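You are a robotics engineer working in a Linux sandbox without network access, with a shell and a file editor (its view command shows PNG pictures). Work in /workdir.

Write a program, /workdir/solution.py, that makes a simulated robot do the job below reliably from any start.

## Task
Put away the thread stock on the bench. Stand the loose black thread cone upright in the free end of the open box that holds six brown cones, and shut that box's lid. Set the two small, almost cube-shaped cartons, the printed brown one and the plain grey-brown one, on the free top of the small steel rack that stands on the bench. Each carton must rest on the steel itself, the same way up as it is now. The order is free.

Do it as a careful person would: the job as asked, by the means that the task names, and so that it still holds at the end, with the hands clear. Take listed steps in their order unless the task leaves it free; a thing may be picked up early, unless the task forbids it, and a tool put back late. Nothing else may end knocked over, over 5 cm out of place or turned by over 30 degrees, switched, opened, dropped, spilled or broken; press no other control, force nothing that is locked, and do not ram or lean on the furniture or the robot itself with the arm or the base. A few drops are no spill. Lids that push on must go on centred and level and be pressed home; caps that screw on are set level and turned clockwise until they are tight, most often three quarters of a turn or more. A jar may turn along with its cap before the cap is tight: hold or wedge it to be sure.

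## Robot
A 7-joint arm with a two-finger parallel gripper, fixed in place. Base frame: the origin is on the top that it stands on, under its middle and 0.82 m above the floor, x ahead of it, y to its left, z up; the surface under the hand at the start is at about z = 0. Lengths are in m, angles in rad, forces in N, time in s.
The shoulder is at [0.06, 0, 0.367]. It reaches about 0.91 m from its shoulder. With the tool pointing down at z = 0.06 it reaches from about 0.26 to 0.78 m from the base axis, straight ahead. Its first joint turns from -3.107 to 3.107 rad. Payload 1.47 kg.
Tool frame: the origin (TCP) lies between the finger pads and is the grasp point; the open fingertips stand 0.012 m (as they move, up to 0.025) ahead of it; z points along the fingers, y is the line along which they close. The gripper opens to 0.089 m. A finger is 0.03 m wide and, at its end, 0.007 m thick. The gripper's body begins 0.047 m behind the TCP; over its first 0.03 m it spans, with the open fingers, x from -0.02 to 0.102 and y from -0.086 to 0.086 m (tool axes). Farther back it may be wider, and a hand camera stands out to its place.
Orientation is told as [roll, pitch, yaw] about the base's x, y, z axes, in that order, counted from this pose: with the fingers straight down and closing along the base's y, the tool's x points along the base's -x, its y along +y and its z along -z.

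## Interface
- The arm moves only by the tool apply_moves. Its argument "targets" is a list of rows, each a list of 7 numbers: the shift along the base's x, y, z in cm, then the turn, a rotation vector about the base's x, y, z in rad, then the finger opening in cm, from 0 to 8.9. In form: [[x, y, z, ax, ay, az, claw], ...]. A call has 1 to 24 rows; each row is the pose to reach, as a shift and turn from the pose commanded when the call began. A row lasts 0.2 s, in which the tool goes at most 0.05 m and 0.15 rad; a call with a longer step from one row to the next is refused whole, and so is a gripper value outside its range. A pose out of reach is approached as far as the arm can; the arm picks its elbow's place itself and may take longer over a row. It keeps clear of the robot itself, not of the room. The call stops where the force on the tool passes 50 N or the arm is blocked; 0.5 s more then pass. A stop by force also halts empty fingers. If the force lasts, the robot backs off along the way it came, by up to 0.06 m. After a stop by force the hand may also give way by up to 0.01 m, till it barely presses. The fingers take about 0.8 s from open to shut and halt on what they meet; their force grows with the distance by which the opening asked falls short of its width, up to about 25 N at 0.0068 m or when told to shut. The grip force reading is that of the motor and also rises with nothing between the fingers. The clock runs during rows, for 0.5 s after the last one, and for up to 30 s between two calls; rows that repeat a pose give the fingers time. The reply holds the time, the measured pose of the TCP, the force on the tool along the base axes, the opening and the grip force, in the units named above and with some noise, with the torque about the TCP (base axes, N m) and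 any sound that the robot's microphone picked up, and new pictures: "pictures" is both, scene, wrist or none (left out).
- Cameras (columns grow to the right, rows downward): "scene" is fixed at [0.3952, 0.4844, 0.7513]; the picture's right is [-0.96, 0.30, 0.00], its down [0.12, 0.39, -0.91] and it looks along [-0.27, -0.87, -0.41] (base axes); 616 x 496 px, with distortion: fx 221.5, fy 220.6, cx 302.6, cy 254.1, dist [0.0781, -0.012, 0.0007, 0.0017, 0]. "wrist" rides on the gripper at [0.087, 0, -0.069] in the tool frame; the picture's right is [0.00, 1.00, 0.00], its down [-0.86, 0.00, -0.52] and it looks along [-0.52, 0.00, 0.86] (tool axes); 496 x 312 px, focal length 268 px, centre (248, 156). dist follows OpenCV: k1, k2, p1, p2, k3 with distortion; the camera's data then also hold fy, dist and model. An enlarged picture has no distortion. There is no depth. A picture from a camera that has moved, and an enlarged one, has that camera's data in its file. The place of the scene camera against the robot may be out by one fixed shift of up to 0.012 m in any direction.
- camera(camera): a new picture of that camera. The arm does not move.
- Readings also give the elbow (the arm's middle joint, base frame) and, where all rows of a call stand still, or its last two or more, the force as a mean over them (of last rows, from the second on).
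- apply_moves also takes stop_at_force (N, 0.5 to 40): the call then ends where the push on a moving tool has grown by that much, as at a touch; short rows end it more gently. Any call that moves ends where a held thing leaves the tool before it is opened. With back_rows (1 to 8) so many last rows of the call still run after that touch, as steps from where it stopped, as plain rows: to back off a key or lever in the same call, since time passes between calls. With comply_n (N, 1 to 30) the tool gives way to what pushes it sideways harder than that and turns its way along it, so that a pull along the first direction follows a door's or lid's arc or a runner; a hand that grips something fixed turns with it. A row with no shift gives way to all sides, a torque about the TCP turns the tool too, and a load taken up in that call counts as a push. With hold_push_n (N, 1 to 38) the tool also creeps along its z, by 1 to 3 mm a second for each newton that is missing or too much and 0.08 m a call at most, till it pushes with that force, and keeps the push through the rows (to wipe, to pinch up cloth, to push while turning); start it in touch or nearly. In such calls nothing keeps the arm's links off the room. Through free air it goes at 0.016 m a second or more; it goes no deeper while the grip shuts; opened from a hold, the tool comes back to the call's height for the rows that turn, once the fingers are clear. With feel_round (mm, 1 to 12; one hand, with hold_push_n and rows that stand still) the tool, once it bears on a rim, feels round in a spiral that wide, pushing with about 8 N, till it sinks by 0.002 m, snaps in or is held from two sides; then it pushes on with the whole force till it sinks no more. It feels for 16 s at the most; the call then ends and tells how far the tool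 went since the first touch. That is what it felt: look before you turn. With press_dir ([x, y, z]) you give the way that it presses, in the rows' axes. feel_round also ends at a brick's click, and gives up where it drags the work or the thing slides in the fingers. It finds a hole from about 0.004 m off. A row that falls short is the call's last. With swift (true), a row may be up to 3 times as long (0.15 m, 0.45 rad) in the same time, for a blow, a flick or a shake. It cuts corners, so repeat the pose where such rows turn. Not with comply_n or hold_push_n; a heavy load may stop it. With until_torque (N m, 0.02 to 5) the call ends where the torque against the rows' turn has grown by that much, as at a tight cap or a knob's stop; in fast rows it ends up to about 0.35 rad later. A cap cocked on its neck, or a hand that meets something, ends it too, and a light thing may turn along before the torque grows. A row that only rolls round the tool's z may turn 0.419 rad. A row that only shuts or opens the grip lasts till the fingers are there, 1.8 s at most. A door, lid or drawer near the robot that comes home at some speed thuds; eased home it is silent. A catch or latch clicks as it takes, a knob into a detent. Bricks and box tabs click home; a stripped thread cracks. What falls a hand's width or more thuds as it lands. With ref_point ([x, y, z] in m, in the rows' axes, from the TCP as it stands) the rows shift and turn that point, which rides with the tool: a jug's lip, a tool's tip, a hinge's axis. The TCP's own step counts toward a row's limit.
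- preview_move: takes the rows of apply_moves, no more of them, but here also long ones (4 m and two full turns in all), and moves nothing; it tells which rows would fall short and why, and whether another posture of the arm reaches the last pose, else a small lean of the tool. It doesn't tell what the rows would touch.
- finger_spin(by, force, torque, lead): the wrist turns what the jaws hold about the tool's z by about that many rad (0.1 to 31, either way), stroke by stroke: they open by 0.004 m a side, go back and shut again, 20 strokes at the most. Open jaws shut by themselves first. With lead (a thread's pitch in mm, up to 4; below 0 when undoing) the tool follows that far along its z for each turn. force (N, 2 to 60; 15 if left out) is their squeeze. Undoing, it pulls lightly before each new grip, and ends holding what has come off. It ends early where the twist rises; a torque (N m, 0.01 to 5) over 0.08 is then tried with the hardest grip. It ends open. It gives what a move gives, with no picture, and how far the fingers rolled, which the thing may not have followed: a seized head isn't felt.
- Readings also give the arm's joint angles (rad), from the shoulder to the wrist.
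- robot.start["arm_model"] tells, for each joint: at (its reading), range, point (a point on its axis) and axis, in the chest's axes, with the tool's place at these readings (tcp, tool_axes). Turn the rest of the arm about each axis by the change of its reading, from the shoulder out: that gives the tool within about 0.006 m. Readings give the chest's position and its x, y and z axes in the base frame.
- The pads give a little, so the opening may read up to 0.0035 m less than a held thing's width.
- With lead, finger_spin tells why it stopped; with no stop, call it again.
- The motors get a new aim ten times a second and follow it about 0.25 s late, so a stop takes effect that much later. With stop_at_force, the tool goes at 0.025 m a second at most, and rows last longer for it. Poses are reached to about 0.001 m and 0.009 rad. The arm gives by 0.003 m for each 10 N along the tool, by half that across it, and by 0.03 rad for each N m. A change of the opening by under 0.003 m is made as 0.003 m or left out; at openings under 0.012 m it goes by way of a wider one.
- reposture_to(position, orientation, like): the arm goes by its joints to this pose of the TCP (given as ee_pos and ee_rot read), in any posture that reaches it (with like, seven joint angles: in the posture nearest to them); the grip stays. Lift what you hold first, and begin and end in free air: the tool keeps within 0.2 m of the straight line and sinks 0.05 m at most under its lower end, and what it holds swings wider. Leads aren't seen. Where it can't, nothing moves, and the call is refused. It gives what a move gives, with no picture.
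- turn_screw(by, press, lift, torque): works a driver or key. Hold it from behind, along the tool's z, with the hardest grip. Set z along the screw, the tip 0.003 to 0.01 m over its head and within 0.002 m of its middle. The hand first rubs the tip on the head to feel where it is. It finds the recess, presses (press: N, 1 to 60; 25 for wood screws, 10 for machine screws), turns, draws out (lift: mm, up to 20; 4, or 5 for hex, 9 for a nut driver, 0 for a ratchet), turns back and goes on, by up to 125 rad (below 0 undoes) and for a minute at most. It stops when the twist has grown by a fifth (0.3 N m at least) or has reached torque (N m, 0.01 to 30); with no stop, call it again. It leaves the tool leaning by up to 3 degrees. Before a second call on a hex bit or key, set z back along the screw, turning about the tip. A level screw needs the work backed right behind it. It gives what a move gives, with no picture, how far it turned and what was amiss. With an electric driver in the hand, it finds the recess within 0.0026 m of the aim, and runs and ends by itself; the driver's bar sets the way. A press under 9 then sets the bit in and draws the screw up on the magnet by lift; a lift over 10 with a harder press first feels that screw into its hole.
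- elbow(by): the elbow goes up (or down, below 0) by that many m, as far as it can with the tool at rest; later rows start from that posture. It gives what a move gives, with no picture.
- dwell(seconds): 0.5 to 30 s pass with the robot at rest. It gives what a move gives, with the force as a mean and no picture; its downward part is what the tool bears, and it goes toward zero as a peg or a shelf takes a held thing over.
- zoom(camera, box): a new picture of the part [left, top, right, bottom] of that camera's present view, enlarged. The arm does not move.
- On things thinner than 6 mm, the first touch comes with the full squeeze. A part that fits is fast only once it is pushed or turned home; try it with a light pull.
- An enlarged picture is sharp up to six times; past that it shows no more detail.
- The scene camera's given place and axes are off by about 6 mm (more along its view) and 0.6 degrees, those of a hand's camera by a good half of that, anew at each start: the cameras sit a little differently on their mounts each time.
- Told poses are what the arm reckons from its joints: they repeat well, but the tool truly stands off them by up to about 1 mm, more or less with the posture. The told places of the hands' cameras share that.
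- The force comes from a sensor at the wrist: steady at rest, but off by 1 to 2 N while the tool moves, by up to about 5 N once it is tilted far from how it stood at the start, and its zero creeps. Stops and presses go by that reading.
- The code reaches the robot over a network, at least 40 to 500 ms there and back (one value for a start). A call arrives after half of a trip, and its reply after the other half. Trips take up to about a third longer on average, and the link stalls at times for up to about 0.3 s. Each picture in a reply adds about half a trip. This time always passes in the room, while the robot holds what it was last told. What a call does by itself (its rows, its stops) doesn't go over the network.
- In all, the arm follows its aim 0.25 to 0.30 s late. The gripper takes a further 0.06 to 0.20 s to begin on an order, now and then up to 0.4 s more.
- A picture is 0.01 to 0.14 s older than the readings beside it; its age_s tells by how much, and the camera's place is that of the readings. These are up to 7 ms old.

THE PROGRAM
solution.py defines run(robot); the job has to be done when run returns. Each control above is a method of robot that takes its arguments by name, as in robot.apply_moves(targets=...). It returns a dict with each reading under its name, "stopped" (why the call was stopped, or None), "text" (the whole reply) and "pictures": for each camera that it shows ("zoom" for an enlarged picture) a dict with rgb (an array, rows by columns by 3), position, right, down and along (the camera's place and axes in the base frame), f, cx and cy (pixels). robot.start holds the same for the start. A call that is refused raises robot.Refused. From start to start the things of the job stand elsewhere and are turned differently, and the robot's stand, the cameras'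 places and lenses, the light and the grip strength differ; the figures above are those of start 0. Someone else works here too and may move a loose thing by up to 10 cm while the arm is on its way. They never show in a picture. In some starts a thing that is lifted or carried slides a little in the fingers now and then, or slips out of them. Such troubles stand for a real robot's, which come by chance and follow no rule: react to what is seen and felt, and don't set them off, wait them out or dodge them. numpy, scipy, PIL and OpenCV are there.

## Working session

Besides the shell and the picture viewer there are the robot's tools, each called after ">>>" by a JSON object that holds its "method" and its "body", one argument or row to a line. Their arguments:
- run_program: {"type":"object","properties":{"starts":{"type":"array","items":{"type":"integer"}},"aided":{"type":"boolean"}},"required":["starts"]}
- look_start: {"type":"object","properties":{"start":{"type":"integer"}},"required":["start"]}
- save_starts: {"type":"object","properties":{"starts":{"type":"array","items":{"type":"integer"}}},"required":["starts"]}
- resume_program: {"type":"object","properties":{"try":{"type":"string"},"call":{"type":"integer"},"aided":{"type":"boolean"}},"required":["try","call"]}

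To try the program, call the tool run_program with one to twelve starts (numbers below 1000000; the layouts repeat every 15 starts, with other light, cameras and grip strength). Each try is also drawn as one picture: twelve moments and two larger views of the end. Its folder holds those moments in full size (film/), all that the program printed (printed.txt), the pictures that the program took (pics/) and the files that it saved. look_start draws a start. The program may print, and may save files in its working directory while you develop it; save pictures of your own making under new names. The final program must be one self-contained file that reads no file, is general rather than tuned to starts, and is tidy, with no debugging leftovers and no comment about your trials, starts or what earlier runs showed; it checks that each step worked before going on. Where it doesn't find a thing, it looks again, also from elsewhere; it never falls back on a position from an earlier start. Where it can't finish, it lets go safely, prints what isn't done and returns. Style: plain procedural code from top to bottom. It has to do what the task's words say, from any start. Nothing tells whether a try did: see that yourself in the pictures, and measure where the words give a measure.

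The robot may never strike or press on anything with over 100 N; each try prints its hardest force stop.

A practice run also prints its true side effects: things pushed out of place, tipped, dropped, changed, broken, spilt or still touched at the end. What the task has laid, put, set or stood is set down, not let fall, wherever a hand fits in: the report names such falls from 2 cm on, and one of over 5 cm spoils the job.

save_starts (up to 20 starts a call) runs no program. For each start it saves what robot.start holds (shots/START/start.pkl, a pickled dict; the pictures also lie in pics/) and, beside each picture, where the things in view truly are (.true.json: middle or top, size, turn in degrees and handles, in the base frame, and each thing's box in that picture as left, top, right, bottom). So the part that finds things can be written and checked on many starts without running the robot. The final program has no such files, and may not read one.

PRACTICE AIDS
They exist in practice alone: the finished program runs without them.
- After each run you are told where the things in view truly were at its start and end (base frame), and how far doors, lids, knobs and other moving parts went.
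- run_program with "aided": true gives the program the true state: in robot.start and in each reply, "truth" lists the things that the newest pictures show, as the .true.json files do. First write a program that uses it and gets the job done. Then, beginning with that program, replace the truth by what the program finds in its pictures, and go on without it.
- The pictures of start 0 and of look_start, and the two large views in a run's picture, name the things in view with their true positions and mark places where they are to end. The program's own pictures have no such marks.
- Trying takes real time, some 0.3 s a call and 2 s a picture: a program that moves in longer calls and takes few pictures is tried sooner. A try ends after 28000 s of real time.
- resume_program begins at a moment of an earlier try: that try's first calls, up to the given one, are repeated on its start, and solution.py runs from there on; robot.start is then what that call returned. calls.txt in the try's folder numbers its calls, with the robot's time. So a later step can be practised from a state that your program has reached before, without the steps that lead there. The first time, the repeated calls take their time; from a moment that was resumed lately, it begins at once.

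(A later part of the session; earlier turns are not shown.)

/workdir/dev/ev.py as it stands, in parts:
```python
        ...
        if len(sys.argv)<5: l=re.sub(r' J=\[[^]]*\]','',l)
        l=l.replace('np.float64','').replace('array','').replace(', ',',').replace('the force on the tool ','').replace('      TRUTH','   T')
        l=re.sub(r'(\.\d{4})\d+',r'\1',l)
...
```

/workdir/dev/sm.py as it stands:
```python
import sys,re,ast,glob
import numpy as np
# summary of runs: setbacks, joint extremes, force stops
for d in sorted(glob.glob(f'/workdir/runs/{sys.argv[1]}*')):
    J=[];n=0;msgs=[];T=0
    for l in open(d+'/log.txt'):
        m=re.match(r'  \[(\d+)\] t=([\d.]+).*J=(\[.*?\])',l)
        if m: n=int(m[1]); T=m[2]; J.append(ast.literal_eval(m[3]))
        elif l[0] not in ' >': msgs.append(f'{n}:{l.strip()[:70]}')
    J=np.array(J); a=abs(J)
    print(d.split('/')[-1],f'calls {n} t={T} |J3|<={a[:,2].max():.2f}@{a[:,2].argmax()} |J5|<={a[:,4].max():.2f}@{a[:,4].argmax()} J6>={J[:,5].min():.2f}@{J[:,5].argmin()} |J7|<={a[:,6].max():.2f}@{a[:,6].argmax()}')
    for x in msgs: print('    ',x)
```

>>> {"method": "run_program", "body": {
  "starts": [53,54,55,56,57,58,59,60,61,62,63,64],
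  "aided": true
}}

```text
start 53: the program ran to its end; ended at 388 s after 154 calls; force stops 0; side effects: none; picture: runs/023_start53/film.png
truly, at the start (base frame, m): thread cone middle [0.55, -0.12, 0.042], turned 90.0 degrees; rack box 4 top [0.48, -0.27, 0.003], turned 90.0 degrees; lid middle [0.48, -0.337, 0.154], turned to 105.0 degrees (shut 0.0, open 130.0); Sitarvik thread box middle [0.219, -0.211, 0.05], turned 171.0 degrees; bench rack shelf top [0.112, -0.49, 0.27], turned 90.0 degrees; grey thread box middle [0.056, -0.222, 0.043], turned 139.0 degrees; lid middle [-0.046, -0.49, 0.366], turned to -0.0 degrees (shut 0.0, open 130.0)
truly, at the end (base frame, m): lid middle [0.48, -0.265, 0.096], turned to -0.0 degrees (shut 0.0, open 130.0); Sitarvik thread box middle [0.122, -0.532, 0.32], turned 90.0 degrees; bench rack shelf top [0.112, -0.49, 0.27], turned 90.0 degrees; grey thread box middle [0.118, -0.408, 0.313], turned -180.0 degrees; lid middle [-0.046, -0.49, 0.366], turned to -0.0 degrees (shut 0.0, open 130.0); Sitarvik box of orange thread middle [-0.041, -0.49, 0.318], turned -180.0 degrees; Sitarvik box of blue thread middle [-0.26, -0.49, 0.318], turned -180.0 degrees
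truly, parts that move: lid turns from 0 (shut) to 130 (open) degrees: 105 at the start, -0 to 105 on the way, -0 at the end; lid turns from 0 (shut) to 130 (open) degrees: -0 at the start, -0 to -0 on the way, -0 at the end; lid turns from 0 (shut) to 130 (open) degrees: -0 at the start, -0 to -0 on the way, -0 at the end; lid turns from 0 (shut) to 130 (open) degrees: 105 at the start, -0 to 105 on the way, -0 at the end; lid turns from 0 (shut) to 130 (open) degrees: -0 at the start, -0 to -0 on the way, -0 at the end; lid turns from 0 (shut) to 130 (open) degrees: -0 at the start, -0 to -0 on the way, -0 at the end; lid turns from 0 (shut) to 130 (open) degrees: -0 at the start, -0 to -0 on the way, -0 at the end; sample drawer slides from 0 (shut) to 320 (open) mm: 0 at the start, 0 to 0 on the way, 0 at the end
The job is done.

start 54: the program ran to its end; ended at 386 s after 163 calls; force stops 0; side effects: none; picture: runs/023_start54/film.png
truly, at the start (base frame, m): thread cone middle [0.55, -0.12, 0.042], turned 90.0 degrees; rack box 4 top [0.48, -0.27, 0.003], turned 90.0 degrees; lid middle [0.48, -0.337, 0.154], turned to 105.0 degrees (shut 0.0, open 130.0); Sitarvik thread box middle [0.17, -0.224, 0.05], turned -71.0 degrees; bench rack shelf top [0.112, -0.49, 0.27], turned 90.0 degrees; grey thread box middle [0.021, -0.219, 0.043], turned 110.0 degrees
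truly, at the end (base frame, m): lid middle [0.48, -0.265, 0.096], turned to -0.0 degrees (shut 0.0, open 130.0); Sitarvik thread box middle [0.122, -0.528, 0.32], turned -91.0 degrees; bench rack shelf top [0.112, -0.49, 0.27], turned 90.0 degrees; grey thread box middle [0.118, -0.406, 0.313], turned 0.0 degrees; lid middle [-0.046, -0.49, 0.366], turned to -0.0 degrees (shut 0.0, open 130.0); Sitarvik box of orange thread middle [-0.041, -0.49, 0.318], turned -180.0 degrees; Sitarvik box of blue thread middle [-0.26, -0.49, 0.318], turned -180.0 degrees
truly, parts that move: lid turns from 0 (shut) to 130 (open) degrees: 105 at the start, -0 to 105 on the way, -0 at the end; lid turns from 0 (shut) to 130 (open) degrees: 105 at the start, -0 to 105 on the way, -0 at the end; lid turns from 0 (shut) to 130 (open) degrees: -0 at the start, -0 to -0 on the way, -0 at the end; lid turns from 0 (shut) to 130 (open) degrees: -0 at the start, -0 to -0 on the way, -0 at the end; lid turns from 0 (shut) to 130 (open) degrees: -0 at the start, -0 to -0 on the way, -0 at the end; sample drawer slides from 0 (shut) to 320 (open) mm: 0 at the start, 0 to 0 on the way, 0 at the end; lid turns from 0 (shut) to 130 (open) degrees: -0 at the start, -0 to -0 on the way, -0 at the end; stationery drawer slides from 0 (shut) to 320 (open) mm: 0 at the start, 0 to 0 on the way, 0 at the end
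The job is done.

start 55: the program ran to its end; ended at 790 s after 352 calls; force stops 1, the hardest at 50 N; side effects: heap box u2 broken; grey thread box was let fall 5 cm into its place; picture: runs/023_start55/film.png
truly, at the start (base frame, m): thread cone middle [0.55, -0.12, 0.042], turned 90.0 degrees; lid middle [0.48, -0.337, 0.154], turned to 105.0 degrees (shut 0.0, open 130.0); Sitarvik thread box middle [0.155, -0.23, 0.05], turned -25.0 degrees; bench rack shelf top [0.112, -0.49, 0.27], turned 90.0 degrees; grey thread box middle [0.014, -0.217, 0.043], turned -4.0 degrees
truly, at the end (base frame, m): lid middle [0.48, -0.265, 0.096], turned to -0.0 degrees (shut 0.0, open 130.0); Sitarvik thread box middle [0.105, -0.529, 0.32], turned -90.0 degrees; bench rack shelf top [0.112, -0.49, 0.27], turned 90.0 degrees; grey thread box middle [0.123, -0.381, 0.313], turned 2.0 degrees; lid middle [-0.049, -0.509, 0.366], turned to -0.0 degrees (shut 0.0, open 130.0); Sitarvik box of orange thread middle [-0.044, -0.509, 0.318], turned 179.0 degrees
truly, parts that move: lid turns from 0 (shut) to 130 (open) degrees: 105 at the start, -0 to 105 on the way, -0 at the end; lid turns from 0 (shut) to 130 (open) degrees: 105 at the start, -0 to 105 on the way, -0 at the end; lid turns from 0 (shut) to 130 (open) degrees: -0 at the start, -0 to -0 on the way, -0 at the end; sample drawer slides from 0 (shut) to 320 (open) mm: 0 at the start, 0 to 0 on the way, 0 at the end; lid turns from 0 (shut) to 130 (open) degrees: -0 at the start, -0 to -0 on the way, -0 at the end; lid turns from 0 (shut) to 130 (open) degrees: -0 at the start, -0 to -0 on the way, -0 at the end; stationery drawer slides from 0 (shut) to 320 (open) mm: 0 at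 the start, 0 to 0 on the way, 0 at the end; lid turns from 0 (shut) to 130 (open) degrees: -0 at the start, -0 to -0 on the way, -0 at the end
BUMPED Sitarvik box of orange thread [-0.046, -0.488, 0.318] 0.0054
BUMPED Sitarvik box of orange thread [-0.044, -0.509, 0.318] 0.0192
plain grey carton: the plain grey carton is not between the fingers
plain grey carton: the plain grey carton is not between the fingers
plain grey carton: the plain grey carton is not between the fingers
plain grey carton: the plain grey carton is not between the fingers
plain grey carton: the plain grey carton is not between the fingers
plain grey carton: the plain grey carton is not between the fingers
plain grey carton: the plain grey carton is not between the fingers
plain grey carton: the plain grey carton is not between the fingers
Not done: plain grey carton

start 56: the program ran to its end; ended at 368 s after 154 calls; force stops 0; side effects: none; picture: runs/023_start56/film.png
truly, at the start (base frame, m): thread cone middle [0.55, -0.12, 0.042], turned 90.0 degrees; rack box 4 top [0.48, -0.27, 0.003], turned 90.0 degrees; lid middle [0.48, -0.337, 0.154], turned to 105.0 degrees (shut 0.0, open 130.0); Sitarvik thread box middle [0.161, -0.218, 0.05], turned 176.0 degrees; bench rack shelf top [0.112, -0.49, 0.27], turned 90.0 degrees; grey thread box middle [0.04, -0.22, 0.043], turned 90.0 degrees; lid middle [-0.046, -0.49, 0.366], turned to -0.0 degrees (shut 0.0, open 130.0); thread cone middle [-0.064, -0.39, 0.318], turned -143.0 degrees; Sitarvik box of orange thread middle [-0.041, -0.49, 0.318], turned -180.0 degrees
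truly, at the end (base frame, m): lid middle [0.48, -0.265, 0.096], turned to -0.0 degrees (shut 0.0, open 130.0); Sitarvik thread box middle [0.122, -0.529, 0.32], turned 90.0 degrees; bench rack shelf top [0.112, -0.49, 0.27], turned 90.0 degrees; grey thread box middle [0.119, -0.408, 0.313], turned 180.0 degrees; lid middle [-0.046, -0.49, 0.366], turned to -0.0 degrees (shut 0.0, open 130.0); thread cone middle [-0.064, -0.39, 0.318], turned -143.0 degrees; Sitarvik box of orange thread middle [-0.041, -0.49, 0.318], turned -180.0 degrees; lid middle [-0.265, -0.49, 0.366], turned to -0.0 degrees (shut 0.0, open 130.0); Sitarvik box of blue thread middle [-0.26, -0.49, 0.318], turned -180.0 degrees
truly, parts that move: lid turns from 0 (shut) to 130 (open) degrees: 105 at the start, -0 to 105 on the way, -0 at the end; lid turns from 0 (shut) to 130 (open) degrees: -0 at the start, -0 to -0 on the way, -0 at the end; lid turns from 0 (shut) to 130 (open) degrees: -0 at the start, -0 to -0 on the way, -0 at the end; lid turns from 0 (shut) to 130 (open) degrees: 105 at the start, -0 to 105 on the way, -0 at the end; lid turns from 0 (shut) to 130 (open) degrees: -0 at the start, -0 to -0 on the way, -0 at the end; lid turns from 0 (shut) to 130 (open) degrees: -0 at the start, -0 to -0 on the way, -0 at the end; lid turns from 0 (shut) to 130 (open) degrees: -0 at the start, -0 to -0 on the way, -0 at the end; sample drawer slides from 0 (shut) to 320 (open) mm: 0 at the start, 0 to 0 on the way, 0 at the end
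The job is done.

start 57: the program ran to its end; ended at 385 s after 154 calls; force stops 0; side effects: none; picture: runs/023_start57/film.png
truly, at the start (base frame, m): thread cone middle [0.5, -0.12, 0.042], turned 90.0 degrees; lid middle [0.43, -0.337, 0.154], turned to 105.0 degrees (shut 0.0, open 130.0); Sitarvik thread box middle [0.16, -0.22, 0.05], turned 90.0 degrees; bench rack shelf top [0.062, -0.49, 0.27], turned 90.0 degrees; grey thread box middle [0.004, -0.205, 0.043], turned 133.0 degrees
truly, at the end (base frame, m): lid middle [0.43, -0.265, 0.096], turned to -0.0 degrees (shut 0.0, open 130.0); Sitarvik thread box middle [0.074, -0.529, 0.32], turned 90.0 degrees; bench rack shelf top [0.062, -0.49, 0.27], turned 90.0 degrees; grey thread box middle [0.071, -0.406, 0.313], turned 180.0 degrees; lid middle [-0.096, -0.49, 0.366], turned to -0.0 degrees (shut 0.0, open 130.0); Sitarvik box of orange thread middle [-0.091, -0.49, 0.318], turned -180.0 degrees; lid middle [-0.315, -0.49, 0.366], turned to -0.0 degrees (shut 0.0, open 130.0); Sitarvik box of blue thread middle [-0.31, -0.49, 0.318], turned -180.0 degrees
truly, parts that move: lid turns from 0 (shut) to 130 (open) degrees: 105 at the start, -0 to 105 on the way, -0 at the end; lid turns from 0 (shut) to 130 (open) degrees: 105 at the start, -0 to 105 on the way, -0 at the end; lid turns from 0 (shut) to 130 (open) degrees: -0 at the start, -0 to -0 on the way, -0 at the end; sample drawer slides from 0 (shut) to 320 (open) mm: 0 at the start, 0 to 0 on the way, 0 at the end; lid turns from 0 (shut) to 130 (open) degrees: -0 at the start, -0 to -0 on the way, -0 at the end; lid turns from 0 (shut) to 130 (open) degrees: -0 at the start, -0 to -0 on the way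, -0 at the end; stationery drawer slides from 0 (shut) to 320 (open) mm: 0 at the start, 0 to 0 on the way, 0 at the end; lid turns from 0 (shut) to 130 (open) degrees: -0 at the start, -0 to -0 on the way, -0 at the end
The job is done.

start 58: the program ran to its end; ended at 571 s after 241 calls; force stops 0; side effects: none; picture: runs/023_start58/film.png
truly, at the start (base frame, m): thread cone middle [0.6, -0.12, 0.042], turned 90.0 degrees; rack box 4 top [0.53, -0.27, 0.003], turned 90.0 degrees; lid middle [0.53, -0.337, 0.154], turned to 105.0 degrees (shut 0.0, open 130.0); Sitarvik thread box middle [0.198, -0.224, 0.05], turned 6.0 degrees; bench rack shelf top [0.162, -0.49, 0.27], turned 90.0 degrees; grey thread box middle [0.09, -0.22, 0.043], turned 90.0 degrees
truly, at the end (base frame, m): lid middle [0.53, -0.265, 0.096], turned to -0.0 degrees (shut 0.0, open 130.0); Sitarvik thread box middle [0.157, -0.528, 0.32], turned 90.0 degrees; bench rack shelf top [0.162, -0.49, 0.27], turned 90.0 degrees; grey thread box middle [0.154, -0.406, 0.313], turned 0.0 degrees; lid middle [0.004, -0.491, 0.366], turned to -0.0 degrees (shut 0.0, open 130.0); Sitarvik box of orange thread middle [0.01, -0.491, 0.318], turned -179.0 degrees; lid middle [-0.215, -0.49, 0.366], turned to -0.0 degrees (shut 0.0, open 130.0); Sitarvik box of blue thread middle [-0.21, -0.49, 0.318], turned -180.0 degrees
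truly, parts that move: lid turns from 0 (shut) to 130 (open) degrees: 105 at the start, -0 to 105 on the way, -0 at the end; lid turns from 0 (shut) to 130 (open) degrees: 105 at the start, -0 to 105 on the way, -0 at the end; lid turns from 0 (shut) to 130 (open) degrees: -0 at the start, -0 to -0 on the way, -0 at the end; lid turns from 0 (shut) to 130 (open) degrees: -0 at the start, -0 to -0 on the way, -0 at the end; sample drawer slides from 0 (shut) to 320 (open) mm: 0 at the start, 0 to 0 on the way, 0 at the end; lid turns from 0 (shut) to 130 (open) degrees: -0 at the start, -0 to -0 on the way, -0 at the end; lid turns from 0 (shut) to 130 (open) degrees: -0 at the start, -0 to -0 on the way, -0 at the end; stationery drawer slides from 0 (shut) to 320 (open) mm: 0 at the start, 0 to 0 on the way, 0 at the end
plain grey carton: the plain grey carton is not between the fingers
plain grey carton: the plain grey carton is not between the fingers
The job is done.

start 59: the program ran to its end; ended at 434 s after 183 calls; force stops 0; side effects: none; picture: runs/023_start59/film.png
truly, at the start (base frame, m): thread cone middle [0.55, -0.12, 0.042], turned 90.0 degrees; rack box 4 top [0.48, -0.27, 0.003], turned 90.0 degrees; lid middle [0.48, -0.337, 0.154], turned to 105.0 degrees (shut 0.0, open 130.0); Sitarvik thread box middle [0.228, -0.214, 0.05], turned -98.0 degrees; bench rack shelf top [0.112, -0.49, 0.27], turned 90.0 degrees; grey thread box middle [0.04, -0.22, 0.043], turned 90.0 degrees; lid middle [-0.046, -0.49, 0.366], turned to -0.0 degrees (shut 0.0, open 130.0); thread cone middle [-0.064, -0.39, 0.318], turned -143.0 degrees; Sitarvik box of orange thread middle [-0.041, -0.49, 0.318], turned -180.0 degrees
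truly, at the end (base frame, m): lid middle [0.48, -0.265, 0.096], turned to -0.0 degrees (shut 0.0, open 130.0); Sitarvik thread box middle [0.125, -0.531, 0.32], turned 90.0 degrees; bench rack shelf top [0.112, -0.49, 0.27], turned 90.0 degrees; grey thread box middle [0.124, -0.408, 0.313], turned 0.0 degrees; lid middle [-0.046, -0.49, 0.366], turned to -0.0 degrees (shut 0.0, open 130.0); Sitarvik box of orange thread middle [-0.041, -0.49, 0.318], turned -180.0 degrees; Sitarvik box of blue thread middle [-0.26, -0.49, 0.318], turned -180.0 degrees
truly, parts that move: lid turns from 0 (shut) to 130 (open) degrees: 105 at the start, -0 to 105 on the way, -0 at the end; lid turns from 0 (shut) to 130 (open) degrees: -0 at the start, -0 to -0 on the way, -0 at the end; lid turns from 0 (shut) to 130 (open) degrees: -0 at the start, -0 to -0 on the way, -0 at the end; lid turns from 0 (shut) to 130 (open) degrees: 105 at the start, -0 to 105 on the way, -0 at the end; lid turns from 0 (shut) to 130 (open) degrees: -0 at the start, -0 to -0 on the way, -0 at the end; lid turns from 0 (shut) to 130 (open) degrees: -0 at the start, -0 to -0 on the way, -0 at the end; lid turns from 0 (shut) to 130 (open) degrees: -0 at the start, -0 to -0 on the way, -0 at the end; stationery drawer slides from 0 (shut) to 320 (open) mm: 0 at the start, 0 to 0 on the way, 0 at the end
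printed brown carton: it does not stand where it should
The job is done.

start 60: the program ran to its end; ended at 556 s after 252 calls; force stops 0; side effects: none; picture: runs/023_start60/film.png
truly, at the start (base frame, m): thread cone middle [0.55, -0.12, 0.042], turned 90.0 degrees; rack box 4 top [0.48, -0.27, 0.003], turned 90.0 degrees; lid middle [0.48, -0.337, 0.154], turned to 105.0 degrees (shut 0.0, open 130.0); Sitarvik thread box middle [0.163, -0.221, 0.05], turned 41.0 degrees; bench rack shelf top [0.112, -0.49, 0.27], turned 90.0 degrees; grey thread box middle [0.04, -0.22, 0.043], turned 90.0 degrees; lid middle [-0.046, -0.49, 0.366], turned to -0.0 degrees (shut 0.0, open 130.0); Sitarvik box of orange thread middle [-0.041, -0.49, 0.318], turned -180.0 degrees; Sitarvik box of blue thread middle [-0.26, -0.49, 0.318], turned -180.0 degrees
truly, at the end (base frame, m): lid middle [0.48, -0.265, 0.096], turned to -0.0 degrees (shut 0.0, open 130.0); Sitarvik thread box middle [0.123, -0.531, 0.32], turned 90.0 degrees; bench rack shelf top [0.112, -0.49, 0.27], turned 90.0 degrees; grey thread box middle [0.12, -0.408, 0.313], turned -180.0 degrees; lid middle [-0.046, -0.49, 0.366], turned to -0.0 degrees (shut 0.0, open 130.0); Sitarvik box of orange thread middle [-0.041, -0.49, 0.318], turned -180.0 degrees; Sitarvik box of blue thread middle [-0.26, -0.49, 0.318], turned -180.0 degrees
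truly, parts that move: lid turns from 0 (shut) to 130 (open) degrees: 105 at the start, -0 to 105 on the way, -0 at the end; lid turns from 0 (shut) to 130 (open) degrees: -0 at the start, -0 to -0 on the way, -0 at the end; lid turns from 0 (shut) to 130 (open) degrees: -0 at the start, -0 to -0 on the way, -0 at the end; lid turns from 0 (shut) to 130 (open) degrees: 105 at the start, -0 to 105 on the way, -0 at the end; lid turns from 0 (shut) to 130 (open) degrees: -0 at the start, -0 to -0 on the way, -0 at the end; lid turns from 0 (shut) to 130 (open) degrees: -0 at the start, -0 to -0 on the way, -0 at the end; lid turns from 0 (shut) to 130 (open) degrees: -0 at the start, -0 to -0 on the way, -0 at the end; sample drawer slides from 0 (shut) to 320 (open) mm: 0 at the start, 0 to 0 on the way, 0 at the end
black cone: the black cone does not stand where it should
plain grey carton: the plain grey carton is not between the fingers
plain grey carton: stopped in row 4: the arm was blocked (arm near the robot's body); the commanded pose is now the measured one
plain grey carton: stopped in row 2: the arm was blocked (arm near the robot's body); the commanded pose is now the measured one
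plain grey carton: stopped in row 2: the arm was blocked (forearm on the robot's body); the commanded pose is now the measured one
plain grey carton: stopped in row 2: the arm was blocked (forearm on the robot's body); the commanded pose is now the measured one
plain grey carton: stopped in row 1: the arm was blocked (forearm on the robot's body); the commanded pose is now the measured one
The job is done.

start 61: the program ran to its end; ended at 499 s after 182 calls; force stops 0; side effects: none; picture: runs/023_start61/film.png
truly, at the start (base frame, m): thread cone middle [0.6, -0.12, 0.042], turned 90.0 degrees; rack box 4 top [0.53, -0.27, 0.003], turned 90.0 degrees; lid middle [0.53, -0.337, 0.154], turned to 105.0 degrees (shut 0.0, open 130.0); Sitarvik thread box middle [0.196, -0.233, 0.05], turned 5.0 degrees; bench rack shelf top [0.162, -0.49, 0.27], turned 90.0 degrees; grey thread box middle [0.072, -0.22, 0.043], turned 90.0 degrees
truly, at the end (base frame, m): lid middle [0.53, -0.265, 0.096], turned to -0.0 degrees (shut 0.0, open 130.0); Sitarvik thread box middle [0.155, -0.529, 0.32], turned -90.0 degrees; bench rack shelf top [0.162, -0.49, 0.27], turned 90.0 degrees; grey thread box middle [0.151, -0.408, 0.313], turned 0.0 degrees; lid middle [-0.015, -0.455, 0.366], turned to -0.0 degrees (shut 0.0, open 130.0); Sitarvik box of orange thread middle [-0.01, -0.453, 0.318], turned -160.0 degrees; Sitarvik box of blue thread middle [-0.21, -0.49, 0.318], turned -180.0 degrees
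truly, parts that move: lid turns from 0 (shut) to 130 (open) degrees: 105 at the start, 105 to 105 on the way, 105 at the end; lid turns from 0 (shut) to 130 (open) degrees: 105 at the start, -0 to 105 on the way, -0 at the end; lid turns from 0 (shut) to 130 (open) degrees: -0 at the start, -0 to -0 on the way, -0 at the end; lid turns from 0 (shut) to 130 (open) degrees: -0 at the start, -0 to -0 on the way, -0 at the end; lid turns from 0 (shut) to 130 (open) degrees: -0 at the start, -0 to -0 on the way, -0 at the end; lid turns from 0 (shut) to 130 (open) degrees: -0 at the start, -0 to -0 on the way, -0 at the end; lid turns from 0 (shut) to 130 (open) degrees: -0 at the start, -0 to -0 on the way, -0 at the end; lid turns from 0 (shut) to 130 (open) degrees: -0 at the start, -0 to -0 on the way, -0 at the end
plain grey carton: it does not stand where it should
BUMPED thread cone [-0.067, -0.363, 0.318] 0.0095
BUMPED Sitarvik box of orange thread [-0.01, -0.453, 0.318] 0.0082
The job is done.

start 62: the program ran to its end; ended at 1367 s after 604 calls; force stops 1, the hardest at 64 N; side effects: shelf box tipped; shelf box cone tipped; shelf box cone tipped; shelf box cone tipped; shelf box cone tipped; shelf box cone tipped; picture: runs/023_start62/film.png
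truly, at the start (base frame, m): thread cone middle [0.55, -0.12, 0.042], turned 90.0 degrees; lid middle [0.48, -0.337, 0.154], turned to 105.0 degrees (shut 0.0, open 130.0); Sitarvik thread box middle [0.183, -0.22, 0.05], turned 102.0 degrees; bench rack shelf top [0.112, -0.49, 0.27], turned 90.0 degrees; grey thread box middle [0.04, -0.22, 0.043], turned 90.0 degrees
truly, at the end (base frame, m): lid middle [0.48, -0.265, 0.096], turned to -0.0 degrees (shut 0.0, open 130.0); Sitarvik thread box middle [0.19, -0.483, 0.32], turned 105.0 degrees; bench rack shelf top [0.112, -0.49, 0.27], turned 90.0 degrees; grey thread box middle [0.043, -0.22, 0.043], turned 88.0 degrees; thread cone middle [-0.098, -0.241, 0.057], turned 93.0 degrees; lid middle [0.064, -0.408, 0.328], turned to 1.1 degrees (shut 0.0, open 130.0); lid middle [-0.2, -0.215, 0.116], turned to -0.0 degrees (shut 0.0, open 130.0); Sitarvik box of orange thread middle [0.019, -0.429, 0.323], turned 112.0 degrees; Tajuleem box of red thread middle [-0.2, -0.22, 0.057], turned 93.0 degrees; stationery drawer middle [-0.03, -0.046, -0.118], slid to 0.0 (shut 0.0, open 0.32); thread cone middle [-0.258, -0.39, 0.048], turned -143.0 degrees; Mirtavel box of maroon thread middle [-0.234, -0.492, 0.147], turned 179.0 degrees; lid middle [-0.24, -0.49, 0.096], turned to -0.0 degrees (shut 0.0, open 130.0); Sitarvik box of green thread middle [-0.235, -0.49, 0.048], turned -180.0 degrees
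truly, parts that move: lid turns from 0 (shut) to 130 (open) degrees: 105 at the start, -0 to 105 on the way, -0 at the end; lid turns from 0 (shut) to 130 (open) degrees: 105 at the start, -0 to 105 on the way, -0 at the end; lid turns from 0 (shut) to 130 (open) degrees: -0 at the start, -0 to -0 on the way, -0 at the end; lid turns from 0 (shut) to 130 (open) degrees: -0 at the start, -0 to -0 on the way, -0 at the end; sample drawer slides from 0 (shut) to 320 (open) mm: 0 at the start, 0 to 0 on the way, 0 at the end; lid turns from 0 (shut) to 130 (open) degrees: -0 at the start, -0 to -0 on the way, -0 at the end; lid turns from 0 (shut) to 130 (open) degrees: -0 at the start, -0 to -0 on the way, -0 at the end; stationery drawer slides from 0 (shut) to 320 (open) mm: 0 at the start, 0 to 0 on the way, 0 at the end
 N (the readings are from after the stop); the commanded pose is now the measured one
BUMPED thread cone [0.033, -0.332, 0.329] 0.0214
BUMPED Sitarvik box of orange thread [0.054, -0.435, 0.323] 0.0133
BUMPED thread cone [-0.023, -0.332, 0.329] 0.02
BUMPED Sitarvik box of orange thread [0.019, -0.429, 0.323] 0.017
plain grey carton: stopped in row 17: the force on the tool changed by as much as was asked; the commanded pose now lies on the row's line, as far along as the tool got
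plain grey carton: stopped in row 17: the force on the tool changed by as much as was asked; the commanded pose now lies on the row's line, as far along as the tool got
plain grey carton: there is no room to look from
plain grey carton: stopped in row 17: the force on the tool changed by as much as was asked; the commanded pose now lies on the row's line, as far along as the tool got
Not done: plain grey carton

start 63: the program ran to its end; ended at 760 s after 281 calls; force stops 0; side effects: none; picture: runs/023_start63/film.png
truly, at the start (base frame, m): thread cone middle [0.12, 0.75, 0.042], turned 180.0 degrees; lid middle [0.337, 0.68, 0.154], turned to 105.0 degrees (shut 0.0, open 130.0); Sitarvik thread box middle [0.22, 0.41, 0.05], turned 180.0 degrees; bench rack shelf top [0.49, 0.312, 0.27], turned 180.0 degrees; grey thread box middle [0.205, 0.272, 0.043], turned 149.0 degrees
truly, at the end (base frame, m): lid middle [0.265, 0.68, 0.096], turned to -0.0 degrees (shut 0.0, open 130.0); Sitarvik thread box middle [0.529, 0.319, 0.32], turned 180.0 degrees; bench rack shelf top [0.49, 0.312, 0.27], turned 180.0 degrees; grey thread box middle [0.407, 0.318, 0.313], turned 90.0 degrees; lid middle [0.49, 0.153, 0.366], turned to -0.0 degrees (shut 0.0, open 130.0); Sitarvik box of orange thread middle [0.49, 0.159, 0.318], turned -90.0 degrees; lid middle [0.49, -0.066, 0.366], turned to -0.0 degrees (shut 0.0, open 130.0); Sitarvik box of blue thread middle [0.49, -0.06, 0.318], turned -90.0 degrees
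truly, parts that move: lid turns from 0 (shut) to 130 (open) degrees: 105 at the start, -0 to 105 on the way, -0 at the end; lid turns from 0 (shut) to 130 (open) degrees: 105 at the start, 105 to 105 on the way, 105 at the end; lid turns from 0 (shut) to 130 (open) degrees: -0 at the start, -0 to -0 on the way, -0 at the end; lid turns from 0 (shut) to 130 (open) degrees: -0 at the start, -0 to -0 on the way, -0 at the end; lid turns from 0 (shut) to 130 (open) degrees: -0 at the start, -0 to -0 on the way, -0 at the end; lid turns from 0 (shut) to 130 (open) degrees: -0 at the start, -0 to -0 on the way, -0 at the end; lid turns from 0 (shut) to 130 (open) degrees: -0 at the start, -0 to -0 on the way, -0 at the end; lid turns from 0 (shut) to 130 (open) degrees: -0 at the start, -0 to -0 on the way, -0 at the end
black cone: the black cone does not stand where it should
black cone: the black cone is not between the fingers
black cone: the black cone is not between the fingers
The job is done.

start 64: the program ran to its end; ended at 739 s after 320 calls; force stops 0; side effects: none; picture: runs/023_start64/film.png
truly, at the start (base frame, m): thread cone middle [0.12, 0.75, 0.042], turned 180.0 degrees; rack box 4 top [0.27, 0.68, 0.003], turned 180.0 degrees; lid middle [0.337, 0.68, 0.154], turned to 105.0 degrees (shut 0.0, open 130.0); Sitarvik thread box middle [0.22, 0.41, 0.05], turned 180.0 degrees; bench rack shelf top [0.49, 0.312, 0.27], turned 180.0 degrees; grey thread box middle [0.204, 0.276, 0.043], turned 155.0 degrees; lid middle [0.49, 0.153, 0.366], turned to -0.0 degrees (shut 0.0, open 130.0); thread cone middle [0.39, 0.136, 0.318], turned -53.0 degrees; Sitarvik box of orange thread middle [0.49, 0.159, 0.318], turned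 -90.0 degrees
truly, at the end (base frame, m): lid middle [0.265, 0.68, 0.096], turned to -0.0 degrees (shut 0.0, open 130.0); Sitarvik thread box middle [0.53, 0.323, 0.32], turned -180.0 degrees; bench rack shelf top [0.49, 0.312, 0.27], turned 180.0 degrees; grey thread box middle [0.406, 0.324, 0.313], turned -90.0 degrees; lid middle [0.49, 0.153, 0.366], turned to -0.0 degrees (shut 0.0, open 130.0); thread cone middle [0.39, 0.136, 0.318], turned -53.0 degrees; Sitarvik box of orange thread middle [0.49, 0.159, 0.318], turned -90.0 degrees; lid middle [0.49, -0.066, 0.366], turned to -0.0 degrees (shut 0.0, open 130.0); Sitarvik box of blue thread middle [0.49, -0.06, 0.318], turned -90.0 degrees
truly, parts that move: lid turns from 0 (shut) to 130 (open) degrees: 105 at the start, 105 to 105 on the way, 105 at the end; lid turns from 0 (shut) to 130 (open) degrees: -0 at the start, -0 to -0 on the way, -0 at the end; lid turns from 0 (shut) to 130 (open) degrees: -0 at the start, -0 to -0 on the way, -0 at the end; lid turns from 0 (shut) to 130 (open) degrees: -0 at the start, -0 to -0 on the way, -0 at the end; lid turns from 0 (shut) to 130 (open) degrees: 105 at the start, -0 to 105 on the way, -0 at the end; lid turns from 0 (shut) to 130 (open) degrees: -0 at the start, -0 to -0 on the way, -0 at the end; lid turns from 0 (shut) to 130 (open) degrees: -0 at the start, -0 to -0 on the way, -0 at the end; lid turns from 0 (shut) to 130 (open) degrees: -0 at the start, -0 to -0 on the way, -0 at the end
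black cone: the black cone does not stand where it should
black cone: the black cone is not between the fingers
black cone: the black cone is not between the fingers
black cone: the black cone is not between the fingers
The job is done.
```

```bash
cd /workdir; python dev/sm.py 023 | cut -c1-140 | grep -v "job is done"; for r in runs/018* runs/019* runs/022* runs/023*; do echo -n "${r#runs/} "; grep -m1 "'rack': {" $r/log.txt | sed 's/np.float64//g; s/array//g; s/  */ /g' | grep -o "'rack': {[^}]*}" | sed "s/'angle.*'front/'front/; s/'score': \(0\...\)[0-9]*/\1/" | tr -d '\n'; grep -m1 "\[0\] t=" $r/log.txt | grep -o "pos=[^]]*]"; done | cut -c1-170
```

```text
023_start53 calls 153 t=388.3 |J3|<=0.50@63 |J5|<=0.47@69 J6>=-0.04@141 |J7|<=2.42@121
023_start54 calls 162 t=385.9 |J3|<=0.87@66 |J5|<=0.53@0 J6>=-0.02@147 |J7|<=2.99@147
023_start55 calls 351 t=790.3 |J3|<=0.92@3 |J5|<=0.62@0 J6>=-0.04@160 |J7|<=2.92@6
     154:BUMPED Sitarvik box of orange thread [-0.046, -0.488, 0.318] 0.0054
     163:BUMPED Sitarvik box of orange thread [-0.044, -0.509, 0.318] 0.0192
     163:plain grey carton: the plain grey carton is not between the fingers
     194:plain grey carton: the plain grey carton is not between the fingers
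     221:plain grey carton: the plain grey carton is not between the fingers
     250:plain grey carton: the plain grey carton is not between the fingers
     276:plain grey carton: the plain grey carton is not between the fingers
     300:plain grey carton: the plain grey carton is not between the fingers
     324:plain grey carton: the plain grey carton is not between the fingers
     348:plain grey carton: the plain grey carton is not between the fingers
     351:Not done: plain grey carton
023_start56 calls 153 t=367.5 |J3|<=0.58@121 |J5|<=0.47@52 J6>=-0.04@138 |J7|<=2.74@118
023_start57 calls 153 t=385.0 |J3|<=0.82@64 |J5|<=0.88@138 J6>=0.07@118 |J7|<=2.71@2
023_start58 calls 233 t=570.6 |J3|<=1.85@218 |J5|<=1.72@218 J6>=-0.04@143 |J7|<=3.01@3
     145:plain grey carton: the plain grey carton is not between the fingers
     181:plain grey carton: the plain grey carton is not between the fingers
023_start59 calls 183 t=434.3 |J3|<=0.79@120 |J5|<=1.46@147 J6>=-0.04@167 |J7|<=2.32@103
     116:printed brown carton: it does not stand where it should
023_start60 calls 250 t=555.8 |J3|<=0.66@179 |J5|<=0.48@84 J6>=-0.05@238 |J7|<=2.33@136
     78:black cone: the black cone does not stand where it should
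     175:plain grey carton: the plain grey carton is not between the fingers
     208:plain grey carton: stopped in row 4: the arm was blocked (arm near the
     211:plain grey carton: stopped in row 2: the arm was blocked (arm near the
     213:plain grey carton: stopped in row 2: the arm was blocked (forearm on t
     215:plain grey carton: stopped in row 2: the arm was blocked (forearm on t
     217:plain grey carton: stopped in row 1: the arm was blocked (forearm on t
023_start61 calls 179 t=498.8 |J3|<=1.93@164 |J5|<=1.54@164 J6>=0.01@119 |J7|<=3.06@5
     138:plain grey carton: it does not stand where it should
     164:BUMPED thread cone [-0.067, -0.363, 0.318] 0.0095
     164:BUMPED Sitarvik box of orange thread [-0.01, -0.453, 0.318] 0.0082
023_start62 calls 603 t=1366.7 |J3|<=0.74@0 |J5|<=0.65@0 J6>=-0.05@363 |J7|<=3.07@583
     115:printed brown carton: it does not stand where it should
     162:BUMPED thread cone [-0.082, -0.385, 0.318] 0.0187
     162:BUMPED Sitarvik box of orange thread [-0.051, -0.483, 0.318] 0.0122
     162:plain grey carton: stopped in row 13: the arm was blocked (arm near th
     194:BUMPED Sitarvik box of orange thread [-0.002, -0.471, 0.323] 0.0216
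     194:BUMPED thread cone [-0.055, -0.381, 0.329] 0.0168
     195:plain grey carton: the plain grey carton did not come to rest at the e
     208:BUMPED thread cone [-0.058, -0.382, 0.329] 0.0032
     210:BUMPED thread cone [-0.057, -0.389, 0.292] 0.0269
     223:BUMPED thread cone [-0.063, -0.391, 0.329] 0.0103
     223:BUMPED Sitarvik box of orange thread [-0.007, -0.479, 0.323] 0.0094
     225:BUMPED thread cone [-0.044, -0.377, 0.341] 0.0168
     225:BUMPED Sitarvik box of orange thread [0.011, -0.467, 0.337] 0.0169
     227:BUMPED thread cone [-0.048, -0.38, 0.339] 0.0054
     227:BUMPED Sitarvik box of orange thread [0.007, -0.47, 0.335] 0.0054
     228:BUMPED thread cone [-0.046, -0.379, 0.341] 0.0028
     230:plain grey carton: the arm fell short
     231:BUMPED thread cone [-0.061, -0.389, 0.329] 0.0028
     231:BUMPED Sitarvik box of orange thread [-0.004, -0.477, 0.323] 0.0036
     236:BUMPED thread cone [-0.061, -0.397, 0.292] 0.0089
     251:plain grey carton: stopped in row 11: the force on the tool passed its
     264:BUMPED thread cone [0.033, -0.332, 0.329] 0.0214
     264:BUMPED Sitarvik box of orange thread [0.054, -0.435, 0.323] 0.0133
     266:BUMPED thread cone [-0.023, -0.332, 0.329] 0.02
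     266:BUMPED Sitarvik box of orange thread [0.019, -0.429, 0.323] 0.017
     353:plain grey carton: stopped in row 17: the force on the tool changed by
     469:plain grey carton: stopped in row 17: the force on the tool changed by
     487:plain grey carton: there is no room to look from
     592:plain grey carton: stopped in row 17: the force on the tool changed by
     603:Not done: plain grey carton
023_start63 calls 281 t=759.9 |J3|<=0.75@95 |J5|<=1.91@92 J6>=-0.07@130 |J7|<=2.56@45
     48:black cone: the black cone does not stand where it should
     88:black cone: the black cone is not between the fingers
     174:black cone: the black cone is not between the fingers
023_start64 calls 320 t=739.4 |J3|<=0.78@109 |J5|<=1.19@174 J6>=0.11@308 |J7|<=2.59@66
     67:black cone: the black cone does not stand where it should
     104:black cone: the black cone is not between the fingers
     144:black cone: the black cone is not between the fingers
     185:black cone: the black cone is not between the fingers
018_start19 'rack': {0.60, 'top': ([0.4913, 0.3118, 0.27 ]), 'front': ([-1., -0., -0.]), 'open_way': ([-0., 1., -0.])}pos=[0.2545, 0.3913, 0.5689]
018_start20 'rack': {0.67, 'top': ([ 0.115, -0.493, 0.273]), 'front': ([-0., 1., -0.]), 'open_way': ([ 1., 0., -0.])}pos=[0.2293, -0.3886, 0.4845]
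018_start26 'rack': {0.68, 'top': ([ 0.111 , -0.4922, 0.27 ]), 'front': ([ 0.0087, 1. , -0. ]), 'open_way': ([ 1. , -0.0087, -0. ])}pos=[0.3705, -0.242, 0.5697]
018_start3 'rack': {0.57, 'top': ([0.491 , 0.3118, 0.269 ]), 'front': ([-1., -0., -0.]), 'open_way': ([-0., 1., -0.])}pos=[0.227, 0.2958, 0.5642]
018_start40 'rack': {0.67, 'top': ([ 0.1139, -0.492 , 0.271 ]), 'front': ([-0., 1., -0.]), 'open_way': ([ 1., 0., -0.])}pos=[0.3405, -0.3046, 0.5386]
018_start7 'rack': {0.59, 'top': ([ 0.4912, -0.1876, 0.269 ]), 'front': ([-1. , 0.0087, -0. ]), 'open_way': ([ 0.0087, 1. , -0. ])}pos=[0.3861, 0.0639, 0.5441]
019_start41 'rack': {0.64, 'top': ([ 0.1122, -0.4902, 0.27 ]), 'front': ([-0., 1., -0.]), 'open_way': ([ 1., 0., -0.])}pos=[0.1739, -0.3509, 0.5755]
019_start42 'rack': {0.66, 'top': ([ 0.0608, -0.491 , 0.27 ]), 'front': ([-0., 1., 0.]), 'open_way': ([-1., -0., 0.])}pos=[0.4482, -0.1094, 0.583]
019_start43 'rack': {0.67, 'top': ([ 0.1638, -0.4924, 0.271 ]), 'front': ([-0., 1., -0.]), 'open_way': ([ 1., 0., -0.])}pos=[0.4439, -0.286, 0.4811]
019_start44 'rack': {0.68, 'top': ([ 0.1122, -0.4923, 0.272 ]), 'front': ([ 0.0087, 1. , -0. ]), 'open_way': ([ 1. , -0.0087, -0. ])}pos=[0.2897, -0.2635, 0.5757]
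019_start45 'rack': {0.63, 'top': ([ 0.1113, -0.4927, 0.273 ]), 'front': ([-0., 1., -0.]), 'open_way': ([ 1., 0., -0.])}pos=[0.3532, -0.2698, 0.5309]
019_start46 'rack': {0.68, 'top': ([ 0.1637, -0.4906, 0.271 ]), 'front': ([-0., 1., -0.]), 'open_way': ([ 1., 0., -0.])}pos=[0.133, -0.3486, 0.5418]
019_start47 'rack': {0.66, 'top': ([ 0.1128, -0.4908, 0.272 ]), 'front': ([-0., 1., 0.]), 'open_way': ([ 1., 0., -0.])}pos=[0.3615, -0.1467, 0.5641]
019_start48 'rack': {0.59, 'top': ([0.4905, 0.3139, 0.271 ]), 'front': ([-1., -0., -0.]), 'open_way': ([-0., 1., -0.])}pos=[0.4297, 0.1726, 0.5812]
019_start49 'rack': {0.60, 'top': ([0.491 , 0.3129, 0.27 ]), 'front': ([-1., -0., -0.]), 'open_way': ([-0., 1., -0.])}pos=[0.1724, 0.3514, 0.5797]
019_start50 'rack': {0.63, 'top': ([ 0.1122, -0.4916, 0.271 ]), 'front': ([-0., 1., -0.]), 'open_way': ([ 1., 0., -0.])}pos=[0.2575, -0.2949, 0.5839]
019_start51 'rack': {0.61, 'top': ([0.4934, 0.3129, 0.27 ]), 'front': ([-1., -0., -0.]), 'open_way': ([-0., 1., -0.])}pos=[-0.0908, 0.4384, 0.4951]
019_start52 'rack': {0.62, 'top': ([ 0.4915, -0.1885, 0.269 ]), 'front': ([-1., -0., -0.]), 'open_way': ([-0., 1., -0.])}pos=[0.3814, -0.087, 0.5759]
022_start42 'rack': {0.68, 'top': ([ 0.061 , -0.4919, 0.271 ]), 'front': ([-0., 1., -0.]), 'open_way': ([-1., -0., 0.])}pos=[0.4482, -0.1094, 0.583]
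022_start43 'rack': {0.66, 'top': ([ 0.1645, -0.4917, 0.27 ]), 'front': ([-0., 1., 0.]), 'open_way': ([ 1., 0., -0.])}pos=[0.4439, -0.286, 0.4811]
023_start53 'rack': {0.70, 'top': ([ 0.1121, -0.4925, 0.27 ]), 'front': ([-0., 1., 0.]), 'open_way': ([ 1., 0., -0.])}pos=[0.3081, -0.3278, 0.5755]
023_start54 'rack': {0.67, 'top': ([ 0.1119, -0.4901, 0.269 ]), 'front': ([-0., 1., 0.]), 'open_way': ([ 1., 0., -0.])}pos=[0.3554, -0.1324, 0.5283]
023_start55 'rack': {0.67, 'top': ([ 0.1111, -0.4911, 0.273 ]), 'front': ([-0., 1., -0.]), 'open_way': ([-1., -0., 0.])}pos=[0.4385, -0.0471, 0.5303]
023_start56 'rack': {0.68, 'top': ([ 0.1122, -0.4917, 0.271 ]), 'front': ([-0., 1., -0.]), 'open_way': ([ 1., 0., -0.])}pos=[0.1757, -0.35, 0.5656]
023_start57 'rack': {0.67, 'top': ([ 0.0635, -0.491 , 0.27 ]), 'front': ([-0., 1., -0.]), 'open_way': ([ 1., 0., -0.])}pos=[0.4227, -0.1688, 0.539]
023_start58 'rack': {0.71, 'top': ([ 0.1622, -0.4899, 0.269 ]), 'front': ([-0., 1., 0.]), 'open_way': ([-1., -0., 0.])}pos=[0.3773, -0.0207, 0.4953]
023_start59 'rack': {0.67, 'top': ([ 0.114 , -0.4924, 0.27 ]), 'front': ([-0., 1., -0.]), 'open_way': ([ 1., 0., -0.])}pos=[0.3003, -0.3212, 0.5235]
023_start60 'rack': {0.67, 'top': ([ 0.1129, -0.4923, 0.271 ]), 'front': ([-0., 1., 0.]), 'open_way': ([ 1., 0., -0.])}pos=[0.0138, -0.374, 0.4857]
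023_start61 'rack': {0.71, 'top': ([ 0.1586, -0.4915, 0.271 ]), 'front': ([ 0.0087, 1. , -0. ]), 'open_way': ([-1. , 0.0087, 0. ])}pos=[0.3195, -0.0022, 0.539]
023_start62 'rack': {0.68, 'top': ([ 0.111 , -0.4915, 0.271 ]), 'front': ([-0., 1., -0.]), 'open_way': ([-1., -0., 0.])}pos=[0.3893, -0.0452, 0.5553]
023_start63 'rack': {0.65, 'top': ([0.4911, 0.3108, 0.27 ]), 'front': ([-1. , 0.0087, -0. ]), 'open_way': ([ 0.0087, 1. , -0. ])}pos=[0.0038, 0.3921, 0.5681]
023_start64 'rack': {0.62, 'top': ([0.49 , 0.3136, 0.27 ]), 'front': ([-1., -0., -0.]), 'open_way': ([-0., 1., -0.])}pos=[0.2999, 0.3519, 0.5697]
```

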